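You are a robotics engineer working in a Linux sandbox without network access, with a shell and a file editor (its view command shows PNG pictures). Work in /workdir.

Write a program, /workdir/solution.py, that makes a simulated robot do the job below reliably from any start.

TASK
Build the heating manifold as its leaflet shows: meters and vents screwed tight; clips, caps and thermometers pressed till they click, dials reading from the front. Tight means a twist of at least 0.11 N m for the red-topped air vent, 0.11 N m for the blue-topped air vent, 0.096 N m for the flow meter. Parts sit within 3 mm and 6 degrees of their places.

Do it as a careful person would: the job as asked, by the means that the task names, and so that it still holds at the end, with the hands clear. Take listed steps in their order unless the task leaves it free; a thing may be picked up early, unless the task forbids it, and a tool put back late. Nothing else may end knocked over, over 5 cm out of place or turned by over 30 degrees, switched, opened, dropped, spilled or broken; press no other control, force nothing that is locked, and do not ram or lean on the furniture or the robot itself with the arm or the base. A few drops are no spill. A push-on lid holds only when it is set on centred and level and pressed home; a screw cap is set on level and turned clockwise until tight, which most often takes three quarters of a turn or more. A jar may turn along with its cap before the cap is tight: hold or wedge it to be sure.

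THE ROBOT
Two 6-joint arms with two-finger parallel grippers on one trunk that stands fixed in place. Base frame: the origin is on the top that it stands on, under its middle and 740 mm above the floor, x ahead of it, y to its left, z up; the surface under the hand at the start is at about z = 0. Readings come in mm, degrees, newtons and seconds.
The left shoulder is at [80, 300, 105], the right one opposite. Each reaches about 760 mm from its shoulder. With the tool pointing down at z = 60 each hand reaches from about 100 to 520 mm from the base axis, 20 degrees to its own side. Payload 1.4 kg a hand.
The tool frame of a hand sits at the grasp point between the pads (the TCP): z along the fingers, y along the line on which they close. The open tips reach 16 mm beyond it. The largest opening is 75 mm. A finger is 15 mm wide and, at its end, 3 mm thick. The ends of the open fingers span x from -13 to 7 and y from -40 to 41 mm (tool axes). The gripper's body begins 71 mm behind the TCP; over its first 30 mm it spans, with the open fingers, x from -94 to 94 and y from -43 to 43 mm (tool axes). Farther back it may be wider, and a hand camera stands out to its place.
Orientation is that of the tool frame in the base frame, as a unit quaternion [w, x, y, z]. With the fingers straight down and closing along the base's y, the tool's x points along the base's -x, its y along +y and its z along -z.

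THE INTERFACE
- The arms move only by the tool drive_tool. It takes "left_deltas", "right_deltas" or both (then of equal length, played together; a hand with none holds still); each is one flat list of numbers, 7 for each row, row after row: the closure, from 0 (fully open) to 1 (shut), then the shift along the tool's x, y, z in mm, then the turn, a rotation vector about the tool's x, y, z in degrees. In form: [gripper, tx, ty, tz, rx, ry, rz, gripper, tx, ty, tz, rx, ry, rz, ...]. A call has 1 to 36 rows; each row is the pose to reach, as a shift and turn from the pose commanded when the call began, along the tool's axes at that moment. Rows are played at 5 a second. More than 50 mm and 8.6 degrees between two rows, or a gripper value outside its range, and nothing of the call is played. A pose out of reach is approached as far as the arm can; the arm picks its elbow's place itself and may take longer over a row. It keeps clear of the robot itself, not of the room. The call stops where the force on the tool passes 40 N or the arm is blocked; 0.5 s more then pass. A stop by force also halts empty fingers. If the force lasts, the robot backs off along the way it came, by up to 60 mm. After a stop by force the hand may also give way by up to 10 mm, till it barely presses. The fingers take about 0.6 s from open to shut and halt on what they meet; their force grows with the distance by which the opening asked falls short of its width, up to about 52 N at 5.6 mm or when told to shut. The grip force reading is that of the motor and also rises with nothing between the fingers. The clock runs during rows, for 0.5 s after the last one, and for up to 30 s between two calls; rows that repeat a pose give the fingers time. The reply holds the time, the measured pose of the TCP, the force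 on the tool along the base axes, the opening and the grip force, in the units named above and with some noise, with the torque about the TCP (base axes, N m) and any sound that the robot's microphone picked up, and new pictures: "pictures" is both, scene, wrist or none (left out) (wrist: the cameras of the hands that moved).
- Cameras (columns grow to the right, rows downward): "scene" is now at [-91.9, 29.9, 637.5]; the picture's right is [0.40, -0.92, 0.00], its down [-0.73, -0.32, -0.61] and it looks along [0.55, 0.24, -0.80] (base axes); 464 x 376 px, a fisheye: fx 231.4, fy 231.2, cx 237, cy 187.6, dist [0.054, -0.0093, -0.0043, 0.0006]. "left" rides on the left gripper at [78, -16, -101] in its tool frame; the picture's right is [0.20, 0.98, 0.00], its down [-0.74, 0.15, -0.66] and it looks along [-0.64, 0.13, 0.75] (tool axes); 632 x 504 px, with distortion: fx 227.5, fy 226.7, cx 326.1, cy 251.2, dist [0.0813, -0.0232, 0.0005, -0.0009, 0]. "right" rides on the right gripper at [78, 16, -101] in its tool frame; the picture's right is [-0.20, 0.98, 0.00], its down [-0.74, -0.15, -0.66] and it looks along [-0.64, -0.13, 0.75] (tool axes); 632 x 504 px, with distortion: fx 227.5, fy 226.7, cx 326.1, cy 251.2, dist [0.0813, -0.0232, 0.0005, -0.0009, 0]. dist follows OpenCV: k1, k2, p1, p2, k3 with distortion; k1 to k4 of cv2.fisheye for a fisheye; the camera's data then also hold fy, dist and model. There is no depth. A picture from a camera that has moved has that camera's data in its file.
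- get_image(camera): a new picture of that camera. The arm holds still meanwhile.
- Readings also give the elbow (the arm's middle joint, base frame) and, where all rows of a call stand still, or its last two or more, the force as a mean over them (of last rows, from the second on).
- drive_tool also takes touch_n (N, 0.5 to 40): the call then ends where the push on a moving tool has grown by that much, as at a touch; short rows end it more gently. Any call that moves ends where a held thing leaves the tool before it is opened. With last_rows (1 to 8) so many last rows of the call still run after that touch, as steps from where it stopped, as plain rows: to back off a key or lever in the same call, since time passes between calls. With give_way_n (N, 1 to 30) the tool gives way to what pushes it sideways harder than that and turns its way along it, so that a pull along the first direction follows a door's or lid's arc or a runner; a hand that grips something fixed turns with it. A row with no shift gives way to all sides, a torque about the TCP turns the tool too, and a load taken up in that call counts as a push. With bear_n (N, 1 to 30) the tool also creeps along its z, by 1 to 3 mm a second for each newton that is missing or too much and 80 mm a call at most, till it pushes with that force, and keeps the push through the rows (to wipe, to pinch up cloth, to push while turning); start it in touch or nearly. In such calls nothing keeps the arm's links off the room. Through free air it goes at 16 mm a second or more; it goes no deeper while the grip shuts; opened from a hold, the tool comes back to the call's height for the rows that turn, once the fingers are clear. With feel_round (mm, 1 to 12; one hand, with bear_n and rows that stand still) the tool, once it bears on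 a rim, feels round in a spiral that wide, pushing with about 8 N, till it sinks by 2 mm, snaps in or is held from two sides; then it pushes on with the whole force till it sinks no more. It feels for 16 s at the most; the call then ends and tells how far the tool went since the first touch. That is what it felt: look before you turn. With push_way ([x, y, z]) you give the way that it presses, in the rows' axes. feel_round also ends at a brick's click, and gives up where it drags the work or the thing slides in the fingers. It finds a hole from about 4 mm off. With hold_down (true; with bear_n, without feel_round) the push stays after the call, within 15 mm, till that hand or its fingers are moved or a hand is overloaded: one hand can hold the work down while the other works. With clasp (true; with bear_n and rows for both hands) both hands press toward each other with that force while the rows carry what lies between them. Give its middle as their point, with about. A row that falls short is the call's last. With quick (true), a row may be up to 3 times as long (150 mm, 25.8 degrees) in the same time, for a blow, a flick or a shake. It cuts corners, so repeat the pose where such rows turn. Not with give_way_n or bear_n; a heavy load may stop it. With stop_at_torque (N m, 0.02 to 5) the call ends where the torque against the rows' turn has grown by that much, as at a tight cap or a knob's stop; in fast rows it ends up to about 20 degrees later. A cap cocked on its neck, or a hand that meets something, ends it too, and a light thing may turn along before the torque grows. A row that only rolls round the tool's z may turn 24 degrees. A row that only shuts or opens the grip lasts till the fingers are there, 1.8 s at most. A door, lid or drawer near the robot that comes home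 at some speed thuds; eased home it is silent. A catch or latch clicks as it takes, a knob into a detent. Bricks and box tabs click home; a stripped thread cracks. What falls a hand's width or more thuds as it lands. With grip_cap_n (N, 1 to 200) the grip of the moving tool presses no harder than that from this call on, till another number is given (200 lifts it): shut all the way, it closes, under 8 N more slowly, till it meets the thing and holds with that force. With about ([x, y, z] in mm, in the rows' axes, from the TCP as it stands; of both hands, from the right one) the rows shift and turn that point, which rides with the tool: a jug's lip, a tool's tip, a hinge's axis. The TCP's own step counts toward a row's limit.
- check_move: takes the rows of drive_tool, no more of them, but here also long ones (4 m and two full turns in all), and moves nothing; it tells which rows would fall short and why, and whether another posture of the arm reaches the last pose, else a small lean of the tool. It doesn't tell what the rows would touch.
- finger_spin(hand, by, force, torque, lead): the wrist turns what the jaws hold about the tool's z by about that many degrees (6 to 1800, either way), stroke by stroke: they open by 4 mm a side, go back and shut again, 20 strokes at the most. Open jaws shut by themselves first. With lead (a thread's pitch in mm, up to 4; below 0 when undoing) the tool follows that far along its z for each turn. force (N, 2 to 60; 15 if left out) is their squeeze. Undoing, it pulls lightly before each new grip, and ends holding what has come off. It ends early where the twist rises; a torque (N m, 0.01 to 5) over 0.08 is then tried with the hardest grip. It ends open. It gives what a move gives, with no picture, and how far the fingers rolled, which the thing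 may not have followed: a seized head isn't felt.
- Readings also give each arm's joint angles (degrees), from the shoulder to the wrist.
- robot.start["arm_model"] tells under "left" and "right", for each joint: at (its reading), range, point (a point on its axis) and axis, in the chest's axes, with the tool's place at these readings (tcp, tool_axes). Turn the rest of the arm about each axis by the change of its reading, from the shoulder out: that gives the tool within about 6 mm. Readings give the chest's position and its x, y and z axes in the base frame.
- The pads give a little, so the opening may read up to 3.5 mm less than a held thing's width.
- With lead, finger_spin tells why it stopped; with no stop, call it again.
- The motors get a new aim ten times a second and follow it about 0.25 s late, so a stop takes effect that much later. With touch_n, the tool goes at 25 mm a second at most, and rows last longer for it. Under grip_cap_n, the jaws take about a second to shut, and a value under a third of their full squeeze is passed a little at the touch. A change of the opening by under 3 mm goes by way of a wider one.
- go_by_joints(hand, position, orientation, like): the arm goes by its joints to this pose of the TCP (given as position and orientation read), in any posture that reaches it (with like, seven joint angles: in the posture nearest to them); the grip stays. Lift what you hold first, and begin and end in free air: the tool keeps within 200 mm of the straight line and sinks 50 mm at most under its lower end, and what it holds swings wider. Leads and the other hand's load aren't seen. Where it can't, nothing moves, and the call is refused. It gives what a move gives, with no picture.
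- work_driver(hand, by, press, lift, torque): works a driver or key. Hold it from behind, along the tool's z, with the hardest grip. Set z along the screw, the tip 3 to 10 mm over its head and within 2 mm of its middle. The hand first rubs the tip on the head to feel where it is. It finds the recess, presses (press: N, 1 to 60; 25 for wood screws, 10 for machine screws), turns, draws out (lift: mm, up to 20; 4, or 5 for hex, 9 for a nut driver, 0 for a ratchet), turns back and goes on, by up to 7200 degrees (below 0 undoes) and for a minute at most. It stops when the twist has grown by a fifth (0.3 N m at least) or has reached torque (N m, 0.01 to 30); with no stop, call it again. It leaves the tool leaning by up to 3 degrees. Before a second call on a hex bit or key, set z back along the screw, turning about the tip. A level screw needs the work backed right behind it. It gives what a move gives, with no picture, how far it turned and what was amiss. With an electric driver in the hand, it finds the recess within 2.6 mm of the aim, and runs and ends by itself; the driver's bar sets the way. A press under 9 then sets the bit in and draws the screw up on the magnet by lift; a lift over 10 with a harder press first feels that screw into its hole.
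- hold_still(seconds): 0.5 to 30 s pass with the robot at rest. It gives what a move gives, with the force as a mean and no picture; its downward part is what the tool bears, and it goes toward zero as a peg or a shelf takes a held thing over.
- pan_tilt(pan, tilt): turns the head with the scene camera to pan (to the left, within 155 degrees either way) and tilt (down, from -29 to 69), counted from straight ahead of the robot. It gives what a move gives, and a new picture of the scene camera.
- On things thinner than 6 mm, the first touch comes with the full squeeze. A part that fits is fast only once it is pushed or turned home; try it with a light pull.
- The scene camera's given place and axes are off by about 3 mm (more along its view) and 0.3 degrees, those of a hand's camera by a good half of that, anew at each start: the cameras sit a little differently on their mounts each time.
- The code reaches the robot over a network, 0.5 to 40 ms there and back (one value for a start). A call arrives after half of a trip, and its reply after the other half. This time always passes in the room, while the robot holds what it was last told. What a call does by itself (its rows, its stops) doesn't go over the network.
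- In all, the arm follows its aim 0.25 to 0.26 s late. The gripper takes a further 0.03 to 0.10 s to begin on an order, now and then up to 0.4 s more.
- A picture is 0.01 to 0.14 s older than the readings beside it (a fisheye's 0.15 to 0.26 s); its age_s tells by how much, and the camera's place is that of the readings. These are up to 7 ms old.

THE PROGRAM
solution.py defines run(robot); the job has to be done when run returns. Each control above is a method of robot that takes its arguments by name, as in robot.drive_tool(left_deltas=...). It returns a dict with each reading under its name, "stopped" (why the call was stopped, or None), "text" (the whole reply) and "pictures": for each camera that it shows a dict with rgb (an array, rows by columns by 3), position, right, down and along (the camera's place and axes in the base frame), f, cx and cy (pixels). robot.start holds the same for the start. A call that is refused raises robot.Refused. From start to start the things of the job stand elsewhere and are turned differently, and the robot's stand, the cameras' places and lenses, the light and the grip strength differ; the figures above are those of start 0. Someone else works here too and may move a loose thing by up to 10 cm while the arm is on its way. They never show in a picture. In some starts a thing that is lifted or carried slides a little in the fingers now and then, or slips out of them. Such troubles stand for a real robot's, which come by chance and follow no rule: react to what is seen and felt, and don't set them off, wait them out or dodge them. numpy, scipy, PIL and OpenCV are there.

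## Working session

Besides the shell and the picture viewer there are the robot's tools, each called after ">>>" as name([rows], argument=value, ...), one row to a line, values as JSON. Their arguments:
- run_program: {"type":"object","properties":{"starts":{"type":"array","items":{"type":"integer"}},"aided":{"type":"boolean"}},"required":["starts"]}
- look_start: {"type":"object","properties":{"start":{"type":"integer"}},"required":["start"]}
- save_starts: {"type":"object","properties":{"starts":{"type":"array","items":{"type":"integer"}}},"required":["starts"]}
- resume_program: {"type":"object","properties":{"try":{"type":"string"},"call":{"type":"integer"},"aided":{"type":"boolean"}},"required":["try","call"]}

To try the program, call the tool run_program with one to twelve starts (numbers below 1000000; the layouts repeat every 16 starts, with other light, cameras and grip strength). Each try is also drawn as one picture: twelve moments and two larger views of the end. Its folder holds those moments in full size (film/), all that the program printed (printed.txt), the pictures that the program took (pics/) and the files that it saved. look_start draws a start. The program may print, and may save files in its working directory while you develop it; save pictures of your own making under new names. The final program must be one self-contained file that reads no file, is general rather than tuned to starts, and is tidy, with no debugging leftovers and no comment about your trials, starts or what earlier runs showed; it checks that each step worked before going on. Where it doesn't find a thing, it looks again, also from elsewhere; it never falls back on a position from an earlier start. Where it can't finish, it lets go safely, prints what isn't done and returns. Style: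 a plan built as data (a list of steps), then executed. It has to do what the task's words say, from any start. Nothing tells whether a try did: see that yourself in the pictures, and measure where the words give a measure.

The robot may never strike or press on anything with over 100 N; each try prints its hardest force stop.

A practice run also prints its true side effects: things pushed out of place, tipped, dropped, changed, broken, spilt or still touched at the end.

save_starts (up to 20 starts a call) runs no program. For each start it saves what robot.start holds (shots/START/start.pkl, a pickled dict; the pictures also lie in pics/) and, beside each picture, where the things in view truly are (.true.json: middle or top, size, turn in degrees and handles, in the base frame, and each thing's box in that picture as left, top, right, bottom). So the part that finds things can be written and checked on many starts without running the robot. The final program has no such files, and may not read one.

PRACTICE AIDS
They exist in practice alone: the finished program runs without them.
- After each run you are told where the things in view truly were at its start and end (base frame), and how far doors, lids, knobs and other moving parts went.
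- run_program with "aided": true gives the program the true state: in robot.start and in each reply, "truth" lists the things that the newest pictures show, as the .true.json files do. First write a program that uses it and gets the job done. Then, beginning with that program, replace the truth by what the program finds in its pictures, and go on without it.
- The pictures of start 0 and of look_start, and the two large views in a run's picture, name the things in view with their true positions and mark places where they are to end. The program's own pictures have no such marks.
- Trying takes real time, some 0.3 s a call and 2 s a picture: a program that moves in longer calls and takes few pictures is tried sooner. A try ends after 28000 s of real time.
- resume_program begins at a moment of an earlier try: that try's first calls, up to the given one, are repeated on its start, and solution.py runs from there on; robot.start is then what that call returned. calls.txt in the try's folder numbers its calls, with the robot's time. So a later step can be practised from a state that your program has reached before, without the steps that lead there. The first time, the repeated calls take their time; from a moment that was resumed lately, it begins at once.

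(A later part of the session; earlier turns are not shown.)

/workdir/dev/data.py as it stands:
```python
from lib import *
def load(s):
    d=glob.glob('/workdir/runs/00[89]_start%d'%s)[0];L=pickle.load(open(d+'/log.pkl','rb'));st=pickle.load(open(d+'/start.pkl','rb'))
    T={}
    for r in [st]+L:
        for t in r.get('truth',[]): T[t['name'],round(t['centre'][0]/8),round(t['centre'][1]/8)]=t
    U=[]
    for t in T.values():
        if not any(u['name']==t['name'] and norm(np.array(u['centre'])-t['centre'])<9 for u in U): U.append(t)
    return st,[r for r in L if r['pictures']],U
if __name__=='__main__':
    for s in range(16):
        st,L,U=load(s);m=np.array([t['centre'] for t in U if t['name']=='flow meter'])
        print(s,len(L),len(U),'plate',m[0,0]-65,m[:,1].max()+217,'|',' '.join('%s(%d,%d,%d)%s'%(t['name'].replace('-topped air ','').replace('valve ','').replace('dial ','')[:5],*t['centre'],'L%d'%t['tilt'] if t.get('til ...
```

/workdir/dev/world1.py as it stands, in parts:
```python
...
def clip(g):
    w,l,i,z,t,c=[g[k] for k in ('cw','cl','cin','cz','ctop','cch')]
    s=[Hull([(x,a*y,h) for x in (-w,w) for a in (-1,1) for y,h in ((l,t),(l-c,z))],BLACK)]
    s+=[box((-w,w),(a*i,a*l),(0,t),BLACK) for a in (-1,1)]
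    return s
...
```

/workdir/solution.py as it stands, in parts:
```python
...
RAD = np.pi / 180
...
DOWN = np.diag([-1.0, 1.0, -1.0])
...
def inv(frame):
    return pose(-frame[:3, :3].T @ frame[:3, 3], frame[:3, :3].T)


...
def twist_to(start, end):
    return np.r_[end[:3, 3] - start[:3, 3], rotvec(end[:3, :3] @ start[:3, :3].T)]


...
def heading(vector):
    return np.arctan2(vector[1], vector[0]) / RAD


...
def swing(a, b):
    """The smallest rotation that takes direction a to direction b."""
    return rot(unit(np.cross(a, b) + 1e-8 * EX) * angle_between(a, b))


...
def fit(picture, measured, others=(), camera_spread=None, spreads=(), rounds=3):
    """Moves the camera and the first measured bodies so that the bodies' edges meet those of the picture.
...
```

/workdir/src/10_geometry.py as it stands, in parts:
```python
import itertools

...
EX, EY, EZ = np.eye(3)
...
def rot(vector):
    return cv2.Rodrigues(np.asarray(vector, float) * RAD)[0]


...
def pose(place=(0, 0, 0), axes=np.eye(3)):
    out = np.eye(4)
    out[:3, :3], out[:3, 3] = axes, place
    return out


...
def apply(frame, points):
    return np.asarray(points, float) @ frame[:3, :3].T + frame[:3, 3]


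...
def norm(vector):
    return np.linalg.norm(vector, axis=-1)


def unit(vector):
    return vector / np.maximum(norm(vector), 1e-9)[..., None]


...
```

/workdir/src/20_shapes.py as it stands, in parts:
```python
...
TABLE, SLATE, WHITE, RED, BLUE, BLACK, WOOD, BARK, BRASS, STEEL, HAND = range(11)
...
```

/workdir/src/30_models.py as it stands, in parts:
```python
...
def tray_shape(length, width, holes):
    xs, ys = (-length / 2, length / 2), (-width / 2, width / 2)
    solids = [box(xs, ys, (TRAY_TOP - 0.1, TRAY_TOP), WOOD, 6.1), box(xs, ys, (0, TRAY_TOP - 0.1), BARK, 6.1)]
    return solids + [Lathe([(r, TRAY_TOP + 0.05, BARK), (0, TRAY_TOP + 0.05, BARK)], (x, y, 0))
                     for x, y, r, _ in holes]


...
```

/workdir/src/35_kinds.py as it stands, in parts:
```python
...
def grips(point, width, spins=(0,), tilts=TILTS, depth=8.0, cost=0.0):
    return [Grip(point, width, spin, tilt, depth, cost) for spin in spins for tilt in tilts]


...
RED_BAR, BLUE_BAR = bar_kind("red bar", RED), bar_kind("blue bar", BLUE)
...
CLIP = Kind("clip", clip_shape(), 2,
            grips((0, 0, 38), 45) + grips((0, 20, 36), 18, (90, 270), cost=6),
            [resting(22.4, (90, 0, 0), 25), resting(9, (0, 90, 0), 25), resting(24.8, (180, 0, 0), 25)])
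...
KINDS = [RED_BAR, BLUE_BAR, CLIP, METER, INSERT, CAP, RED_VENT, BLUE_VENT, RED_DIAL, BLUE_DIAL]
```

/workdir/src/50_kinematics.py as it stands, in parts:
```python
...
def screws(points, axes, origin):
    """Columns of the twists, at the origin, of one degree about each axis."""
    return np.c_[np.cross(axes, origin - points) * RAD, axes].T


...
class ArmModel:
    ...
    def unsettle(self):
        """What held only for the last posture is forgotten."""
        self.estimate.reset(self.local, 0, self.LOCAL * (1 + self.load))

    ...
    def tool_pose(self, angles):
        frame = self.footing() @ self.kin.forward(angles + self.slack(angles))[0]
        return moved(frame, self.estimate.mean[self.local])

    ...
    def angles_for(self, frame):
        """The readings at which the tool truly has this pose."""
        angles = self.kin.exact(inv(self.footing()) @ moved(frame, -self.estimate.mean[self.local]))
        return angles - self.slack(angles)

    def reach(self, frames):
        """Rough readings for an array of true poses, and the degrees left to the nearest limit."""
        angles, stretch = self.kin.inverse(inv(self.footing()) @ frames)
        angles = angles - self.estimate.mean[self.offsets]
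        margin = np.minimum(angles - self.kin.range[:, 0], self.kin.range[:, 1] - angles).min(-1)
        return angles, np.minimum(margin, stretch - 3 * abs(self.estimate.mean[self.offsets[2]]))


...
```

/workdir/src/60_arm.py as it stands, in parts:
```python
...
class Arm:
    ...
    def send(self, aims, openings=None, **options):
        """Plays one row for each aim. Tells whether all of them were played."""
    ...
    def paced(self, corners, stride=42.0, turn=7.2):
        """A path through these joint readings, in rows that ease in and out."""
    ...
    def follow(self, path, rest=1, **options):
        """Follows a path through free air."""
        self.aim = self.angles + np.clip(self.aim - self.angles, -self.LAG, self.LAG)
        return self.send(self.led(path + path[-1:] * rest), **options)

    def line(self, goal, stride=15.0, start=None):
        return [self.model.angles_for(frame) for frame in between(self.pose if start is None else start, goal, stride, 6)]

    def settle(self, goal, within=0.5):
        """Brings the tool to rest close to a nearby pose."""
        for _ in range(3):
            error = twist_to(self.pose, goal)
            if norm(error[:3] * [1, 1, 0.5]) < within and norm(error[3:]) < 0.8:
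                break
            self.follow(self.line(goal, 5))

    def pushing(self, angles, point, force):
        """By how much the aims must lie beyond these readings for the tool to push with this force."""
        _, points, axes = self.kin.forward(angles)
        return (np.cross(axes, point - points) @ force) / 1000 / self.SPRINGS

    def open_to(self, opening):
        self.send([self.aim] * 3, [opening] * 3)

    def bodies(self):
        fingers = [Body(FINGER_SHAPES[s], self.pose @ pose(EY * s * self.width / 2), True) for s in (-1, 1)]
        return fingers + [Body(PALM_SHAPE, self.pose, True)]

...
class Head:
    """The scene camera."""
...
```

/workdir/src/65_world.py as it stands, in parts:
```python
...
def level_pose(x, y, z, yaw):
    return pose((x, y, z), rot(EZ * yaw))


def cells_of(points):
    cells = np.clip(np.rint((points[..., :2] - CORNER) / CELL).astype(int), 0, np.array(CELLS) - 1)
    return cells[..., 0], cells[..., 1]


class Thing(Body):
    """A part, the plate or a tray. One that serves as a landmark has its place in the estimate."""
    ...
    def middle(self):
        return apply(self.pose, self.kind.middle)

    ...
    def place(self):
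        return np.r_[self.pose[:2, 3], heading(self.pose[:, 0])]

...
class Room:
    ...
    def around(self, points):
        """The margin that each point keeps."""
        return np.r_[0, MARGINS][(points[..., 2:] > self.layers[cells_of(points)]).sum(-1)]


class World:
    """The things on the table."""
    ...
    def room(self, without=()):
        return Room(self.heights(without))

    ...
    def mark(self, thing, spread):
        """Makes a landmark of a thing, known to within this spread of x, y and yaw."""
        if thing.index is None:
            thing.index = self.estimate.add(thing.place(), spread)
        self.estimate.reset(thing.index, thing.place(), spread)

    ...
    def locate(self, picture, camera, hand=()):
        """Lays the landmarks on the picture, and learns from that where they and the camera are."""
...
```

```bash
cd /workdir; cat > src/75_planning.py <<'E'


# ---------------------------------------------------------------------------
# Choosing grips and ways
# ---------------------------------------------------------------------------

PLAY = 12.0
TUCKED = np.array([0, -12, 85, 62, 90, 0])


def finger_points():
    """Points on a finger whose inner face is at y = 0."""
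    points = []
    for z in (16, 11, 5, -2, -10, -19, -28, -38, -50, -62):
        back, inner, outer = [np.interp(-z, -FINGER[:, 0], column) for column in FINGER.T[1:]]
        xs = np.linspace(back, FINGER_FRONT, int((FINGER_FRONT - back) / 9) + 2)
        points += [(x, outer, z) for x in xs] + [(x, inner, z) for x in xs[[0, -1]]]
    return np.array(points)


def body_points(sign):
    """Points on the palm, the camera and the wrist."""
    palm = itertools.product(np.linspace(-94, 8, 8), np.linspace(-44, 44, 7), (-70,))
    rim = itertools.product((-94, 8), np.linspace(-44, 44, 5), (-88, -106))
    camera = itertools.product((62, 78, 94), np.array([-18, 0, 18]) - 16 * sign, (-85, -101, -119))
    bracket = itertools.product((25, 44), (-25, 0, 25), (-100, -125))
    wrist = [(36 * np.cos(a) - 44, 36 * np.sin(a), z) for a in np.arange(8) * np.pi / 4 for z in (-135, -165, -200)]
    return np.array([*palm, *rim, *camera, *bracket, *wrist], float)


FINGER_POINTS = finger_points()
BODY_POINTS = {sign: body_points(sign) for sign in (-1, 1)}


def spread_out(frames, points):
    return points @ np.swapaxes(frames[..., :3, :3], -1, -2) + frames[..., None, :3, 3]


def hand_margins(arm, room, frames, opening):
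    """The least room that the fingertips, the fingers and the rest of the hand have at each pose."""
    finger = FINGER_POINTS + EY * opening / 2
    fingers = np.minimum(*[room.around(spread_out(frames, finger * [1, side, 1])) for side in (-1, 1)])
    tips = FINGER_POINTS[:, 2] > 0
    body = room.around(spread_out(frames, BODY_POINTS[arm.sign]))
    return np.stack([fingers[..., tips].min(-1), fingers[..., ~tips].min(-1), body.min(-1)], -1)


def crowding(margins):
    """What it costs to have so little room; infinite if the hand would touch."""
    cost = (np.array([2.0, 8.0, 24.0]) / np.maximum(margins, 0.5)).sum(-1)
    return np.where((margins >= [1, 2, 6]).all(-1), cost, np.inf)


def raised(frames, height):
    out = np.array(frames)
    out[..., 2, 3] += height
    return out


def withdrawn(frames, rise):
    """The poses from which the hand comes down on these: above them, and back along the fingers."""
    out = raised(frames, rise)
    out[..., :3, 3] += 50 * unit(EZ - out[..., :3, 2])
    return out


def station_costs(arm, room, frames, opening, rise):
    """What it costs the arm to work at each of these poses, coming down the last rise mm straight."""
    stages = np.stack([frames, raised(frames, rise / 2), raised(frames, rise), withdrawn(frames, rise)], 1)
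    angles, spare = arm.model.reach(stages)
    spare = np.where(abs(angles[:, 0] - angles[:, -1]).max(-1) < 60, spare.min(1), 0)
    costs, able = np.full(len(frames), np.inf), spare > 2
    costs[able] = crowding(hand_margins(arm, room, stages[able], opening).min(1)) + 12 / spare[able]
    return costs


def grip_costs(arm, room, kind, frame, rise):
    """For each grip of a part at this pose: its least cost, and the tool's pose for that."""
    frames = frame @ kind.turns @ np.array([grip.frame for grip in kind.grips])[:, None]
    widths = np.array([grip.width for grip in kind.grips])
    costs = np.zeros(frames.shape[:2])
    for width in set(widths):
        some = frames[widths == width]
        costs[widths == width] = station_costs(arm, room, some.reshape(-1, 4, 4), width + PLAY, rise).reshape(len(some), -1)
    costs += (frames[..., 2, 1] / 0.25) ** 2
    return costs.min(1), frames[np.arange(len(frames)), costs.argmin(1)]


def stopovers(room, part):
    """Free places on the table where a part may be set down, upright or lying as it does."""
    grid = np.array([(x, y, 0) for x in range(140, 560, 20) for y in range(-560, 561, 20)], float)
    bare = room.layers[..., -1] <= MARGINS[-1]
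    ring = np.array([rot(EZ * a) @ EX * 25 for a in range(0, 360, 60)])
    grid = grid[bare[cells_of(grid[:, None] + ring)].all(1)]
    spots = []
    for wish in ((200, 0), (200, 120), (200, -120), (330, 0), (220, -300), (220, 300), (330, -430), (330, 430)):
        spots += sorted(grid.tolist(), key=lambda spot: norm(np.array(spot[:2]) - wish))[:1]
    kind, frames = part.kind, []
    lying = max(kind.rests, key=lambda rest: rest[2, :3] @ part.pose[2, :3] if not kind.round else -abs(rest[2, 2] - part.pose[2, 2]))
    for rest in [np.eye(4)] + ([] if part.upright else [lying]):
        yaws = [0] if kind.round and abs(rest[2, 2]) > 0.95 else range(0, 360, 45)
        frames += [level_pose(*spot, yaw) @ rest for spot in sorted(set(map(tuple, spots))) for yaw in yaws]
    return [frame for frame in frames if bare[cells_of(apply(frame, kind.hull))].all()]


@dataclass
class Transfer:
    """One carrying of a part: by which arm and grip, from which pose of the tool, to which pose of the part."""

    arm: Arm
    grip: Grip
    start: np.ndarray
    goal: np.ndarray
    final: bool
    cost: float


def choose_transfer(arms, room, part, seat, rise, penalties):
    """The first transfer of the cheapest way of a part to its seat, with up to two stopovers."""
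    kind = part.kind
    own = np.array([grip.cost + penalties.get(grip, 0) for grip in kind.grips])

    def costs(frame, height):
        return np.array([grip_costs(arm, room, kind, frame, height)[0] for arm in arms])

    start, tools = map(np.array, zip(*[grip_costs(arm, room, kind, part.pose, LIFT) for arm in arms]))
    start += own / 2 + np.array([[penalties.get(arm, 0)] for arm in arms])
    ends = [costs(seat, rise) + own]
    goals = [seat]
    if (start + ends[0]).min() > STOPOVER + 10:
        stops = stopovers(room, part)
        at = [costs(stop, LIFT) + own / 4 for stop in stops]
        direct = [(cost + ends[0]).min() + STOPOVER for cost in at]
        onward = np.min([cost + rest for cost, rest in zip(at, direct)] + ends, 0)
        ends += [cost + (cost + onward).min() + STOPOVER for cost in at]
        goals += stops
    totals = start + np.array(ends)
    goal, arm, grip = np.unravel_index(totals.argmin(), totals.shape)
    if np.isfinite(totals.min()):
        return Transfer(arms[arm], kind.grips[grip], tools[arm, grip], goals[goal], goal == 0, totals.min())


LIFT, STOPOVER = 16.0, 14.0


def free_way(arm, room, goal):
    """The corners of a way through free air to these joint readings: over an arch, if need be."""
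    best = -np.inf, None
    for tuck, lift in ((0, 0), (0, 6), (0.15, 6), (0, 12), (0.3, 12), (0.6, 8), (0.3, 22), (1, 0), (1, 15)):
        corners = [end + tuck * (TUCKED - end) * [0, 1, 1, 1, 1, 0] + lift * np.array([0, -1, 0, 1, 0, 0])
                   for end in (arm.angles, goal)]
        corners = [*np.clip(corners, *(arm.kin.range + [4, -4]).T), goal] if tuck or lift else [goal]
        frames = np.array([arm.model.tool_pose(angles) for angles in arm.paced(corners, 14, 5)])
        margins = hand_margins(arm, room, frames, arm.width).min(-1)
        if arm.held:
            load = spread_out(frames @ arm.in_hand, arm.held.kind.hull)
            margins = np.minimum(margins, room.around(load).min(-1))
        ends = np.minimum(norm(frames[:, :3, 3] - frames[0, :3, 3]), norm(frames[:, :3, 3] - frames[-1, :3, 3]))
        spare = (margins - np.clip(ends / 3, 1, 18)).min()
        if spare >= 0:
            return corners
        best = max(best, (spare, corners), key=lambda way: way[0])
    return best[1]
E
sed -i 's/^import itertools$/import itertools\nfrom dataclasses import dataclass/' src/10_geometry.py
cat > dev/aid.py <<'E'
TRUE_KINDS={'red-ended manifold bar':RED_BAR,'blue-ended manifold bar':BLUE_BAR,'valve insert':INSERT,'bar clip':CLIP,'flow meter':METER,'valve cap':CAP,'red-topped air vent':RED_VENT,'blue-topped air vent':BLUE_VENT}
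def true_world(W,U):
    m=np.array([t['centre'] for t in U if t['name']=='flow meter']);px,py=m[0,0]-65,m[:,1].max()+217
    bb=[t for t in U if 'manifold' in t['name'] and 40<t['centre'][2]<44][-1];LT=level_pose(*bb['centre'][:2],0,bb['yaw'])@pose((1.4,-80 if 'red' in bb['name'] else 0,0))
    W.plate=Thing(PLATE_SHAPE,level_pose(px,py,0,0));W.mark(W.plate,[.01]*3)
    W.trays=[Thing(tray_shape(300,230,BAR_HOLES),LT,holes=BAR_HOLES),Thing(tray_shape(280,250,PART_HOLES),level_pose(px+30,py-310,0,0),holes=PART_HOLES)]
    for t in W.trays: W.mark(t,[3,3,1])
    for k,x in ((RED_DIAL,50),(BLUE_DIAL,-50)): W.parts.append(Thing(k.shape,LT@level_pose(x,-78,5,-90),k))
    for t in U:
        k=TRUE_KINDS.get(t['name'])
        if not k: continue
        if t.get('tilt'):
            T=level_pose(*t['centre'][:2],0,t['yaw'])@k.rests[1]
        else:
            T=level_pose(*t['centre'][:2],t['foot_top_z'][0],t['yaw'])
            if 'manifold' in t['name']: T=T@pose((1.4,0,0))
        W.parts.append(Thing(k.shape,T,k))
    X,Y=np.meshgrid(*[np.arange(n)*CELL+c for n,c in zip(CELLS,CORNER)],indexing='ij')
    C=W.clutter
    C[(X>px+185)&(Y>py-210)&(Y<py+222)]=400;C[X>715]=400;C[(X>320)&(Y<py-485)]=100
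    C[np.hypot(X,Y)<45]=600
    for s in (-1,1): C[np.hypot(X-60,Y-300*s)<60]=160
E
cat > dev/t5.py <<'E'
from data import *
exec(open('/workdir/dev/aid.py').read())
class R: pass
for s in map(int,sys.argv[1:]):
    st,L,U=load(s);r=R();r.start=st;W=World();arms=[Arm(r,h,W.estimate) for h in ('left','right')];true_world(W,U)
    P=W.plate.pose;bar={RED:P@level_pose(48,0,11,-90),BLUE:P@level_pose(-48,0,11,-90)}
    steps=[(RED_BAR,bar[RED],30),(BLUE_BAR,bar[BLUE],30)]+[(CLIP,bar[c]@pose((x,0,6)),55) for c in (RED,BLUE) for x in (-85,85)]+[(METER,bar[RED]@pose((x,0,53)),22) for x in (-50,0,50)]+[(INSERT,bar[BLUE]@pose((x,0,54.7)),25) for x in (-50,0,50)]+[(CAP,bar[BLUE]@pose((x,0,57)),40) for x in (-50,0,50)]+[(RED_VENT,bar[RED]@pose((121,0,52.4)),22),(BLUE_VENT,bar[BLUE]@pose((121,0,52.4)),22),(RED_DIAL,bar[RED]@pose((-121,0,53)),35),(BLUE_DIAL,bar[BLUE]@pose((-121,0,53)),35)]
    t=time.time();print('start',s,P[:2,3],end=': ')
    for k,seat,rise in steps:
        c=[p for p in W.parts if p.kind is k and not p.fitted]
        if not c: print('none',k.name,end=' | ');continue
        p=min(c,key=lambda p:norm(p.middle-seat[:3,3]))
        for i in range(4):
            T=choose_transfer(arms,W.room([p]),p,seat,rise,{})
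            if T is None: print('\n  FAIL',k.name,p.middle.round(),p.upright);break
            print('%s:%s%d/%.0f%s'%(k.name.split()[-1][:3],T.arm.side[0],T.grip.tilt,T.cost,'' if T.final else '>'),end=' ')
            p.pose=T.goal
            if T.final: break
        p.pose=seat;p.fitted=True
    print(round(time.time()-t))
E
export OMP_NUM_THREADS=1 OPENBLAS_NUM_THREADS=1; python dev/t5.py 4 0 2 9 13 5 1 11
```

```text
start 4 [335.  80.]: bar:l22/4 bar:l15/4 cli:l30/6 cli:r22/6 cli:l45/8 cli:r15/6 met:r30/7 met:r30/6 met:r30/6 ins:l15/5 ins:r22/6 ins:r30/6 cap:r37/8 cap:r22/5 cap:r22/5 ven:l45/9 ven:l22/4 the:l15/5 the:l15/5 2
start 0 [335. 230.]: bar:l22/5 bar:l22/5 
  FAIL clip [265.  13.  42.] True
cli:l22/5 cli:l22/27> cli:l7/9 cli:r30/5 met:l15/5 met:l22/6 met:l30/6 ins:l-15/9 ins:r52/12 ins:l30/6 cap:l30/7 cap:l30/6 cap:r37/6 ven:r37/6 ven:l22/4 the:l15/5 the:l15/5 4
start 2 [335. -70.]: bar:l22/5 bar:l22/4 cli:r22/7 cli:r22/6 cli:r22/5 cli:r22/5 met:r22/5 met:r22/6 met:r15/5 ins:l22/6 ins:r15/6 ins:r15/5 cap:r37/6 cap:r22/5 cap:r22/5 ven:r22/4 ven:r22/4 the:l30/5 the:l15/5 2
start 9 [335. 130.]: bar:l22/4 bar:l15/4 cli:l22/7 cli:l22/5 cli:l-30/12 cli:r22/6 met:l22/6 met:l30/6 met:r30/6 ins:l15/5 
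  FAIL valve insert [ 695. -139.   14.] True
ins:r22/6 cap:r37/6 cap:r30/5 cap:r22/5 ven:r45/7 
  FAIL blue vent [ 565. -264.   14.] False
the:l15/5 the:l15/5 4
start 13 [335. 230.]: bar:l22/5 bar:l15/4 
  FAIL clip [265.  13.  42.] True
cli:l22/5 cli:l30/27> cli:l7/9 cli:r30/5 met:l15/5 met:l22/6 met:l30/6 ins:l7/8 ins:l15/5 ins:r30/6 cap:l37/6 cap:l30/6 cap:r37/6 ven:l22/4 ven:r52/8 the:l15/5 the:l15/5 3
start 5 [335.  80.]: bar:l22/4 bar:l15/4 cli:l30/6 cli:r22/5 cli:l45/8 cli:r52/30> cli:l22/5 met:r30/7 met:r30/6 met:r30/6 ins:l-7/12 
  FAIL valve insert [485. -23.  14.] True
ins:r22/5 cap:r37/6 cap:r22/5 cap:r22/5 ven:r22/4 ven:r45/7 the:l15/5 the:l15/5 3
start 1 [335.  30.]: bar:l22/4 bar:l15/4 cli:l30/5 cli:r22/6 cli:r22/7 cli:r22/5 met:r30/6 met:r22/6 met:r22/6 ins:l22/5 ins:l37/6 ins:r-15/10 cap:r37/6 cap:r22/5 cap:r22/5 
  FAIL red vent [ 279. -465.   14.] False
ven:r22/5 the:l30/5 the:l15/5 4
start 11 [285. 230.]: 
  FAIL red bar [296. 701.  37.] True
bar:l15/4 cli:l7/9 cli:l22/5 
  FAIL clip [ 215. -111.   42.] True
cli:l22/5 met:l15/5 met:l15/5 met:l22/6 ins:l-15/29> ins:l15/6 ins:l22/7 ins:l30/6 cap:l30/8 cap:l22/6 cap:r30/5 ven:r30/5 ven:r37/5 the:l15/5 the:l15/6 3
```

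```bash
cd /workdir; python - <<'E'
p='/workdir/src/75_planning.py';s=open(p).read()
s=s.replace('''def withdrawn(frames, rise):
    """The poses from which the hand comes down on these: above them, and back along the fingers."""
    out = raised(frames, rise)
    out[..., :3, 3] += 50 * unit(EZ - out[..., :3, 2])
    return out
''','''def withdrawn(arm, frames, rise):
    """The poses from which the hand comes down on these: above and behind them, leaning as the wrist needs."""
    out = raised(frames, rise)
    out[..., :3, 3] += 50 * unit(EZ - out[..., :3, 2])
    lean = np.clip(arm.model.reach(out)[0][..., 3] - 82, 0, 15) * 1.5
    across = unit(np.cross(out[..., :3, 3] - arm.kin.base, EZ))
    out[..., :3, :3] = Rotation.from_rotvec(across * lean[..., None] * RAD).as_matrix() @ out[..., :3, :3]
    return out
''').replace("withdrawn(frames, rise)], 1)","withdrawn(arm, frames, rise)], 1)")
open(p,'w').write(s)
p='/workdir/src/35_kinds.py';s=open(p).read()
s=s.replace("grips((0, 0, 38), 45) +","grips((0, 0, 33), 45, depth=3) + grips((0, 0, 42), 45, cost=1) +")
open(p,'w').write(s)
E
cat > src/80_handling.py <<'E'


# ---------------------------------------------------------------------------
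# Looking, fetching and carrying
# ---------------------------------------------------------------------------


class Trouble(Exception):
    """A step did not go as planned."""


def aligned(frame, goal, kind):
    """Of the poses in which a part is at the goal, the one nearest to its present pose."""
    if kind.round:
        return pose(goal[:3, 3], swing(frame[:3, 2], goal[:3, 2]) @ frame[:3, :3])
    return min(goal @ kind.turns, key=lambda option: norm(twist_to(frame, option)[3:]))


class Handler:
    """Two arms that take turns, and the cameras."""

    def __init__(self, robot):
        self.robot, self.world = robot, World()
        self.arms = [Arm(robot, side, self.world.estimate) for side in ("left", "right")]
        self.head = Head(self.world.estimate)

    def look(self, arm):
        arm.model.unsettle()
        picture = arm.picture()
        self.world.locate(picture, arm, self.in_view_of(arm))
        return picture

    def in_view_of(self, arm):
        if arm.held:
            arm.held.pose = arm.pose @ arm.in_hand
        return arm.bodies() + [arm.held] * bool(arm.held)

    def sight(self, arm, picture, part, spread):
        """Fits a resting part to the picture, and tells how well its edges were met."""
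        others = [thing for thing in self.world.things if thing is not part] + self.in_view_of(arm)
        turning = 0 if part.kind.round and part.upright else spread * 40 / part.kind.radius
        return fit(picture, [part], others, None, [PLANAR * [spread, spread, turning]])[2][0]

    def gauge(self, arm, picture, slide):
        """Fits the held part to the picture, and tells how well its edges were met."""
        part, tool = arm.held, arm.pose
        part.pose = tool @ arm.in_hand
        shifts = np.vstack([tool[:3, :3] * [slide, 0.3, slide], np.zeros((3, 3))])
        turning = screws(apply(tool, EZ * 8), tool[:3, :3].T, part.pose[:3, 3]) * [0.6, 2 * slide, 0.6]
        support = fit(picture, [part], self.world.things + arm.bodies(), None, [np.c_[shifts, turning]])[2][0]
        arm.in_hand = inv(tool) @ part.pose
        return support

    def travel(self, arm, goal):
        """Takes the hand through free air to a pose."""
        arm.model.unsettle()
        corners = free_way(arm, self.world.room(), arm.model.angles_for(goal))
        if not arm.follow(arm.paced(corners)):
            raise Trouble("the arm was stopped on its way")

    def park(self, arm):
        goal = pose((130, 550 * arm.sign, 200), rot(EZ * 75 * arm.sign) @ rot(-EY * 20) @ DOWN)
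        if norm(twist_to(arm.pose, goal)[:3]) > 30:
            self.travel(arm, goal)

    def call_up(self, arm):
        for other in self.arms:
            if other is not arm:
                self.park(other)

    def pick(self, part, transfer):
        arm, grip = transfer.arm, transfer.grip
        relative = inv(part.pose) @ transfer.start
        self.call_up(arm)
        arm.opening = grip.width + PLAY
        self.travel(arm, withdrawn(arm, transfer.start, LIFT))
        before = part.pose
        support = self.sight(arm, self.look(arm), part, 3)
        trace("hover", support, twist_to(before, part.pose))
        tool = part.pose @ relative
        arm.follow(arm.line(raised(tool, LIFT)) + arm.line(tool, 6, raised(tool, LIFT)))
        before = part.pose
        support = self.sight(arm, self.look(arm), part, 1.5)
        tool = part.pose @ relative
        trace("down", support, twist_to(before, part.pose), twist_to(arm.pose, tool))
        arm.settle(tool, 1.0)
        arm.open_to(0)
        trace("shut", arm.width, twist_to(arm.pose, tool))
        arm.held, part.held, arm.in_hand = part, True, inv(arm.pose) @ part.pose
        arm.in_hand[1, 3] -= apply(arm.in_hand, grip.point)[1]
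        arm.model.load = part.kind.load
        tool = arm.pose
        up = raised(tool, LIFT + 20 * part.kind.load)
        arm.follow(arm.line(up, 6) + arm.line(withdrawn(arm, up, 0), 20, up), 0)
        trace("lifted", arm.width, twist_to(arm.pose, withdrawn(arm, up, 0)))

    def holding_pose(self, arm, goal):
        """The tool's pose at which the held part is at the goal."""
        return aligned(arm.pose @ arm.in_hand, goal, arm.held.kind) @ inv(arm.in_hand)

    def bring(self, transfer, goal, entry):
        """Brings the held part to just above where it enters its place; goal() tells that place."""
        arm, grip, part = transfer.arm, transfer.grip, transfer.arm.held
        costs, tools = grip_costs(arm, self.world.room(), part.kind, goal(), entry + 10)
        tool = tools[part.kind.grips.index(grip)]
        self.travel(arm, withdrawn(arm, tool, entry + 10))
        arm.follow(arm.line(raised(tool, entry + 10)))
        for height, slide in ((3, 2), (3, 0.7)):
            before = arm.in_hand
            support = self.gauge(arm, self.look(arm), slide)
            tool = raised(self.holding_pose(arm, goal()), entry + height)
            trace("gauge", support, twist_to(before, arm.in_hand), twist_to(arm.pose, tool))
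            arm.settle(tool)
            trace("settled", twist_to(arm.pose, tool))

    def push(self, arm, goal, forces):
        """Lowers the held part to the goal and pushes it down with these forces in turn."""
        tool = self.holding_pose(arm, goal)
        path = arm.line(tool, 4)
        aims = arm.led(path)
        aims += [aims[-1] + arm.pushing(path[-1], goal[:3, 3], -EZ * force) for force in forces]
        return arm.send(aims)

    def ease(self, arm):
        arm.send([(arm.aim + arm.angles) / 2, arm.angles])

    def release(self, arm, opening, rise):
        part = arm.held
        part.pose = arm.pose @ arm.in_hand
        arm.open_to(opening)
        arm.held, part.held, arm.model.load = None, False, 0
        tool = arm.pose
        arm.follow(arm.line(raised(tool, rise), 10) + arm.line(withdrawn(arm, tool, rise), 20, raised(tool, rise)))
E
cat > dev/dbg.py <<'E'
import pickle, os, sys, time, io, glob
np.set_printoptions(suppress=True,precision=2,linewidth=200)
class Tap:
    def __init__(s,r,n=0):
        s.r=r;s.start=r.start;s.Refused=r.Refused;s.n=n;s.log=[];s.truth={};s.t=0;s.pics=0
        s.see(r.start)
    def see(s,r):
        if 'time' in r: s.t=r['time']
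        if r.get('truth'): s.last_truth=r['truth']
    def __getattr__(s,name):
        f=getattr(s.r,name)
        def call(**k):
            r=f(**k);s.n+=1;s.see(r)
            s.log.append((s.n,name,k,{a:b for a,b in r.items() if a!='pictures'}))
            extra=[l for l in r['text'].split('\n') if l and not any(l.startswith(p) for p in ('time','left_','right_','chest','head pan','left joints','right joints','truth'))]
            if (extra or r['stopped']) and name not in('get_image','pan_tilt'): trace('  #',r['stopped'] or '',' / '.join(extra)[:400])
            return r
        return call
TAP=[None];TR=open('trace.txt','w')
def trace(*a):
    def f(x):
        if isinstance(x,(float,np.floating)): return '%.2f'%x
        if isinstance(x,np.ndarray): return '['+' '.join('%.1f'%v for v in x.ravel())+']'
        return str(x)
    print(TAP[0].n if TAP[0] else '',*map(f,a),file=TR,flush=True)
_G=globals()
def _statics():
    d={}
    for k in KINDS:
        d['k'+k.name]=k;d['s'+k.name]=k.shape
        for i,g in enumerate(k.grips): d['g%s%d'%(k.name,i)]=g
    for n,v in list(_G.items()):
        if isinstance(v,type) and v.__module__==Thing.__module__: d['c'+n]=v
    d['plate']=PLATE_SHAPE;d['robot']=TAP[0]
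    for s in (-1,1): d['f%d'%s]=FINGER_SHAPES[s]
    d['palm']=PALM_SHAPE
    return d
def _blank(c): return c.__new__(c)
def dump(o,path):
    ids={id(v):k for k,v in _statics().items() if v is not None};ids[id(_blank)]='blank'
    class P(pickle.Pickler):
        def persistent_id(s,x): return ids.get(id(x))
    P(open(path,'wb')).dump(o)
def undump(path):
    d=_statics()
    class U(pickle.Unpickler):
        def persistent_load(s,k): return d[k]
    return U(open(path,'rb')).load()
def checkpoint(H):
    dump(H,'state_%d.pkl'%TAP[0].n);trace('checkpoint')
def save_log():
    pickle.dump(TAP[0].log,open('log.pkl','wb'))
def snap(name,pic,bodies,others=()):
    os.makedirs('snaps',exist_ok=True)
    import copy
    p=copy.copy(pic);p.smooth=None
    dump((p,[(b.shape,b.pose,b.held) for b in bodies],[(b.shape,b.pose,b.held) for b in others]),'snaps/%04d_%s.pkl'%(TAP[0].n,name))
def survey_truth(start):
    d=glob.glob('/workdir/runs/00[89]_start%d'%(start%16))[0];L=pickle.load(open(d+'/log.pkl','rb'));st=pickle.load(open(d+'/start.pkl','rb'))
    U=[]
    for r in [st]+L:
        for t in r.get('truth',[]):
            if not any(u['name']==t['name'] and norm(np.array(u['centre'])-t['centre'])<9 for u in U): U.append(t)
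    return U
def start_number(): return int(os.getcwd().split('start')[-1])
E
cat > dev/ex7.py <<'E'
def true_of(name,near):
    c=[t for t in getattr(TAP[0],'last_truth',[]) if name.split()[-1] in t['name']]
    return min(c,key=lambda t:norm(np.array(t['centre'])-near)) if c else None
def begin(robot):
    TAP[0]=Tap(robot);H=Handler(TAP[0]);W=H.world;true_world(W,survey_truth(start_number()))
    for a in H.arms: H.park(a)
    P=W.plate.pose[:2,3]
    for A in H.arms[::-1]:
        s=A.sign;H.call_up(A)
        for (dx,dy),roll,tilt,z in (((20,330*s),-50*s,15,165),((-30,250*s),60*s,5,140),((0,100*s),-80*s,10,140),((-20,20*s),0,35,150),((20,0),80*s,15,130)):
            p=np.r_[P+[dx,dy],z]
            for t in range(tilt,70,2):
                T=pose(p,rot(EZ*heading(p-A.kin.base))@rot(-EY*t)@rot(EZ*roll)@DOWN)
                if A.model.reach(T)[1]>5:
                    H.travel(A,T);b=A.pose;H.look(A);trace('view',twist_to(b,A.pose),A.aim-A.angles,A.model.sense);break
    return H
def fetch(H,kind,goal,entry):
    W=H.world
    p=min([p for p in W.parts if p.kind is kind and not p.fitted],key=lambda p:norm(p.middle-goal()[:3,3]))
    T=choose_transfer(H.arms,W.room([p]),p,goal(),entry+10,{});trace('==',kind.name,T.arm.side,T.grip.tilt,T.cost,T.final)
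    H.pick(p,T);H.bring(T,goal,entry);return p,T
def ramp(H,arm,goal,forces):
    H.push(arm,goal,[0]);base=arm.aim;q=arm.angles
    for f in forces:
        ok=arm.send([base+arm.pushing(q,goal[:3,3],-EZ*f)]*3)
        P=arm.pose@arm.in_hand
        trace('push',f,twist_to(aligned(P,goal,arm.held.kind),P),np.array(arm.reply[arm.side+'_wrist_force']),arm.width)
        if not ok: break
def finish(H,p,T,rise=16):
    arm=T.arm;H.ease(arm);snap('in',H.look(arm),H.in_view_of(arm)[3:],arm.bodies()+H.world.things)
    H.release(arm,T.grip.width+PLAY,rise);p.fitted=True
    pic=H.look(arm);b=p.pose
    sup=fit(pic,[p],[t for t in H.world.things if t is not p]+arm.bodies(),None,[np.diag([2,2,3,1,1,1.])])[2]
    trace('after',sup[0],twist_to(b,p.pose),p.pose[:3,3],true_of(p.kind.name,p.middle));snap('after',pic,[p],H.world.things+arm.bodies())
def run(robot):
    H=begin(robot);W=H.world;checkpoint(H)
    try:
        bars={}
        for k,x in ((RED_BAR,48),(BLUE_BAR,-48)):
            goal=lambda:W.plate.pose@level_pose(x,0,11,-90)
            p,T=fetch(H,k,goal,12);ramp(H,T.arm,goal(),[4,8,14]);finish(H,p,T)
            p.pose=level_pose(*p.pose[:3,3],heading(p.pose[:,0]));W.mark(p,[1,1,.5]);bars[k]=p;checkpoint(H)
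        goal=lambda:W.plate.pose@level_pose(-48,-85,19.5,-90)
        p,T=fetch(H,CLIP,goal,43);ramp(H,T.arm,goal(),[4,8,12,16,20,25]);finish(H,p,T);checkpoint(H)
    finally: save_log()
E
cat > dev/mk.sh <<'E'
#!/bin/bash
cd /workdir; cat src/*.py "$@" > solution.py; python -c "import ast;ast.parse(open('solution.py').read())"
E
chmod +x dev/mk.sh; dev/mk.sh dev/aid.py dev/dbg.py dev/ex7.py
```

```text
(no output)
```

>>> run_program(starts=[4], aided=true)

```text
start 4: the program ran to its end; ended at 158 s after 105 calls; force stops 0; side effects: none; picture: runs/010_start4/film.png
truly, at the start (base frame, mm): red-ended manifold bar middle [356.0, 479.0, 42.0], turned -1.0 degrees; blue-ended manifold bar middle [355.0, 399.0, 42.0], turned -1.0 degrees; valve insert middle [200.0, -175.0, 15.0], turned 146.0 degrees; valve insert middle [279.0, -414.0, 15.0], turned 89.0 degrees; bar clip middle [276.0, -129.0, 42.0], turned 164.0 degrees; bar clip middle [265.0, -199.0, 42.0], turned -90.0 degrees; bar clip middle [265.0, -261.0, 42.0], turned -90.0 degrees; bar clip middle [265.0, -323.0, 42.0], turned -90.0 degrees; flow meter middle [400.0, -137.0, 38.0], turned -90.0 degrees; flow meter middle [400.0, -199.0, 38.0], turned -90.0 degrees; flow meter middle [400.0, -261.0, 38.0], turned -90.0 degrees; valve cap middle [485.0, -131.0, 32.0], turned -94.0 degrees; valve cap middle [467.0, -199.0, 32.0], turned -90.0 degrees; valve cap middle [467.0, -261.0, 32.0], turned -90.0 degrees; red-topped air vent middle [483.0, -58.0, 30.0], turned 158.0 degrees; blue-topped air vent middle [153.0, -199.0, 30.0], turned 68.0 degrees
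truly, at the end (base frame, mm): red-ended manifold bar middle [384.0, 81.0, 49.0], turned -90.0 degrees; blue-ended manifold bar middle [287.0, 81.0, 49.0], turned -90.0 degrees; valve insert middle [200.0, -175.0, 15.0], turned 146.0 degrees; valve insert middle [279.0, -414.0, 15.0], turned 89.0 degrees; valve insert middle [186.0, 5.0, 15.0], turned -109.0 degrees; bar clip middle [287.0, -5.0, 45.0], turned -91.0 degrees; bar clip middle [265.0, -199.0, 42.0], turned -90.0 degrees; bar clip middle [265.0, -261.0, 42.0], turned -90.0 degrees; bar clip middle [265.0, -323.0, 42.0], turned -90.0 degrees; flow meter middle [400.0, -137.0, 38.0], turned -90.0 degrees; flow meter middle [400.0, -261.0, 38.0], turned -90.0 degrees; valve cap middle [485.0, -131.0, 32.0], turned -94.0 degrees; valve cap middle [467.0, -199.0, 32.0], turned -90.0 degrees; valve cap middle [467.0, -261.0, 32.0], turned -90.0 degrees; red-topped air vent middle [483.0, -58.0, 30.0], turned 158.0 degrees; blue-topped air vent middle [153.0, -199.0, 30.0], turned 68.0 degrees
```

```bash
cd /workdir; cat $(ls -d runs/* | tail -1)/trace.txt
```

```text
4 view [-1.0 1.5 3.5 2.6 0.1 -1.7] [0.3 -0.1 0.1 0.1 0.1 -0.2] [1.0 1.0 1.0 -1.0 1.0 -1.0]
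6 view [-1.2 -1.8 -0.4 0.1 -0.0 -0.1] [0.1 -0.0 0.2 0.3 -0.1 0.2] [1.0 1.0 1.0 1.0 -1.0 1.0]
8 view [-0.7 -1.5 -1.7 -0.6 -0.0 0.1] [0.2 0.1 -0.1 -0.0 0.1 -0.3] [1.0 1.0 -1.0 -1.0 1.0 -1.0]
10 view [-0.3 -0.2 -2.4 -0.1 -0.1 0.0] [0.2 -0.7 0.4 -0.7 0.0 0.1] [1.0 -1.0 1.0 -1.0 -1.0 1.0]
12 view [0.2 0.0 1.0 0.1 -0.1 0.1] [-0.2 -0.2 1.2 -0.4 -0.0 0.3] [-1.0 1.0 -1.0 1.0 -1.0 1.0]
15 view [-0.0 4.4 10.7 3.2 -2.8 -2.1] [0.2 0.2 -0.5 0.3 0.3 0.1] [1.0 1.0 -1.0 -1.0 1.0 -1.0]
17 view [-1.6 -1.0 0.1 -0.2 0.1 -0.0] [-0.2 -0.1 -0.0 0.5 -0.2 0.2] [-1.0 -1.0 1.0 1.0 -1.0 1.0]
19 view [1.9 -2.9 1.7 -0.2 -0.5 -0.1] [0.1 0.3 -0.4 -0.1 0.1 -0.3] [1.0 1.0 -1.0 -1.0 1.0 -1.0]
21 view [-0.7 -1.2 -0.8 -0.0 0.3 -0.1] [0.3 0.0 -0.0 0.0 0.2 0.1] [1.0 -1.0 1.0 -1.0 -1.0 1.0]
23 view [-0.4 -0.3 0.9 -0.0 -0.0 -0.1] [-0.3 0.0 -0.3 0.3 -0.2 -0.0] [-1.0 1.0 -1.0 1.0 -1.0 1.0]
23 checkpoint
23 == red bar left 22.50 4.27 True
25 hover 0.54 [0.7 0.3 0.0 0.0 0.0 -0.3]
27 down 0.45 [-0.2 -0.6 0.0 0.0 0.0 0.5] [0.6 0.2 1.2 0.4 -0.1 0.1]
28 shut 33.90 [0.7 -0.7 1.7 0.1 -0.2 0.2]
29 lifted 33.90 [6.3 5.1 13.5 1.4 -2.8 0.4]
32 gauge 0.47 [3.1 -0.4 2.7 -0.0 0.2 -0.2] [0.8 -0.8 0.9 -0.7 -0.1 -0.3]
35 settled [-0.9 -0.6 2.1 0.2 0.1 -0.2]
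36 gauge 0.49 [0.1 -0.4 -0.1 0.4 -0.0 -0.2] [-0.7 -1.0 2.2 0.1 -0.4 -0.2]
39 settled [0.9 -0.3 -0.0 -0.1 -0.0 0.4]
41 push 4 [-1.2 1.9 2.0 1.0 -0.4 -0.1] [-1.2 -0.5 -0.3] 33.90
42 push 8 [-1.4 2.1 1.4 1.2 -0.2 -0.1] [-2.2 0.4 3.2] 33.90
43 push 14 [-1.3 3.1 0.8 1.3 -0.2 -0.1] [0.2 -0.4 10.3] 33.90
48 after 0.58 [2.3 -0.4 -0.9 -0.4 -0.7 0.1] [384.6 81.4 13.0] {'name': 'red-ended manifold bar', 'centre': [384.0, 81.0, 49.0], 'size': [293.0, 34.0, 74.0], 'yaw': -90.0, 'tilt': 0, 'foot_top_z': [12.0, 86.0]}
48 checkpoint
48 == blue bar left 15.00 4.06 True
50 hover 0.54 [0.8 -0.1 0.0 0.0 0.0 -0.3]
52 down 0.51 [0.4 -0.1 0.0 0.0 0.0 0.2] [-0.4 -0.2 1.6 0.1 0.3 0.3]
53 shut 33.90 [-0.4 -0.1 2.1 0.1 0.2 0.3]
54 lifted 33.90 [5.6 3.8 9.8 0.7 -2.2 0.3]
57 gauge 0.44 [-0.3 0.7 0.4 -0.6 -0.1 0.3] [0.7 -2.2 -2.3 -1.3 0.1 -0.1]
60 settled [0.3 0.4 0.6 -0.0 -0.1 -0.3]
61 gauge 0.46 [-0.1 0.3 0.1 -0.2 -0.1 0.1] [0.1 0.2 1.1 0.1 0.2 -0.3]
64 settled [0.6 -0.7 -0.3 -0.0 -0.3 -0.2]
66 push 4 [1.2 -0.8 0.2 0.1 -0.1 -0.1] [0.6 -1.0 2.0] 33.90
67 push 8 [1.2 -0.5 -0.1 0.2 -0.3 -0.2] [0.8 -0.7 5.0] 33.90
68 push 14 [1.1 0.1 -0.3 0.4 -0.3 -0.2] [-2.1 2.7 8.7] 33.90
73 after 0.59 [1.1 0.9 -0.1 -0.0 -1.3 -0.0] [289.1 79.4 11.9] {'name': 'blue-ended manifold bar', 'centre': [287.0, 81.0, 49.0], 'size': [293.0, 34.0, 74.0], 'yaw': -90.0, 'tilt': 0, 'foot_top_z': [12.0, 86.0]}
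73 checkpoint
73 == clip right 22.50 5.16 True
76 hover 0.93 [0.4 -0.0 0.0 0.0 0.0 0.1]
78 down 0.88 [0.0 -0.1 0.0 0.0 0.0 0.4] [1.2 1.1 1.7 0.3 -0.3 0.3]
82 shut 43.80 [-0.2 -0.3 -1.3 -0.2 0.0 -0.2]
83 lifted 43.80 [0.3 1.6 0.4 -0.2 -0.0 -0.3]
86 gauge 0.70 [-0.1 -0.2 -0.9 -0.0 -0.4 -0.1] [-0.4 0.1 -6.9 -0.2 0.1 0.4]
89 settled [0.2 -0.9 -1.0 0.0 0.1 0.0]
90 gauge 0.69 [-0.2 -0.0 0.2 -0.2 -0.6 -0.0] [0.2 -0.7 -0.9 -0.5 -0.0 -0.1]
93 settled [-0.2 1.4 1.1 -0.0 0.1 0.1]
94   #  heard: snap
95 push 4 [0.2 0.6 -0.1 0.4 0.0 -0.4] [0.1 -0.8 5.0] 43.80
96 push 8 [0.3 0.1 -0.4 0.4 0.2 -0.5] [-0.8 -0.7 7.7] 43.80
97 push 12 [0.1 -0.3 -1.2 0.3 0.3 -0.6] [-0.3 0.0 10.7] 43.80
98 push 16 [-0.2 -0.8 -1.7 0.1 0.4 -0.5] [-1.6 0.8 14.7] 43.80
99 push 20 [-0.8 -1.5 -2.2 -0.1 0.5 -0.5] [-1.8 -1.9 18.8] 43.80
100 push 25 [-2.4 -4.0 -6.3 -0.8 1.1 -0.5] [-2.2 -1.5 22.0] 43.80
105 after 0.72 [-0.3 0.0 -0.1 0.1 -0.4 0.0] [287.2 -4.1 20.3] {'name': 'bar clip', 'centre': [287.0, -5.0, 45.0], 'size': [18.0, 45.0, 50.0], 'yaw': -91.0, 'tilt': 0, 'foot_top_z': [20.0, 71.0]}
105 checkpoint
```

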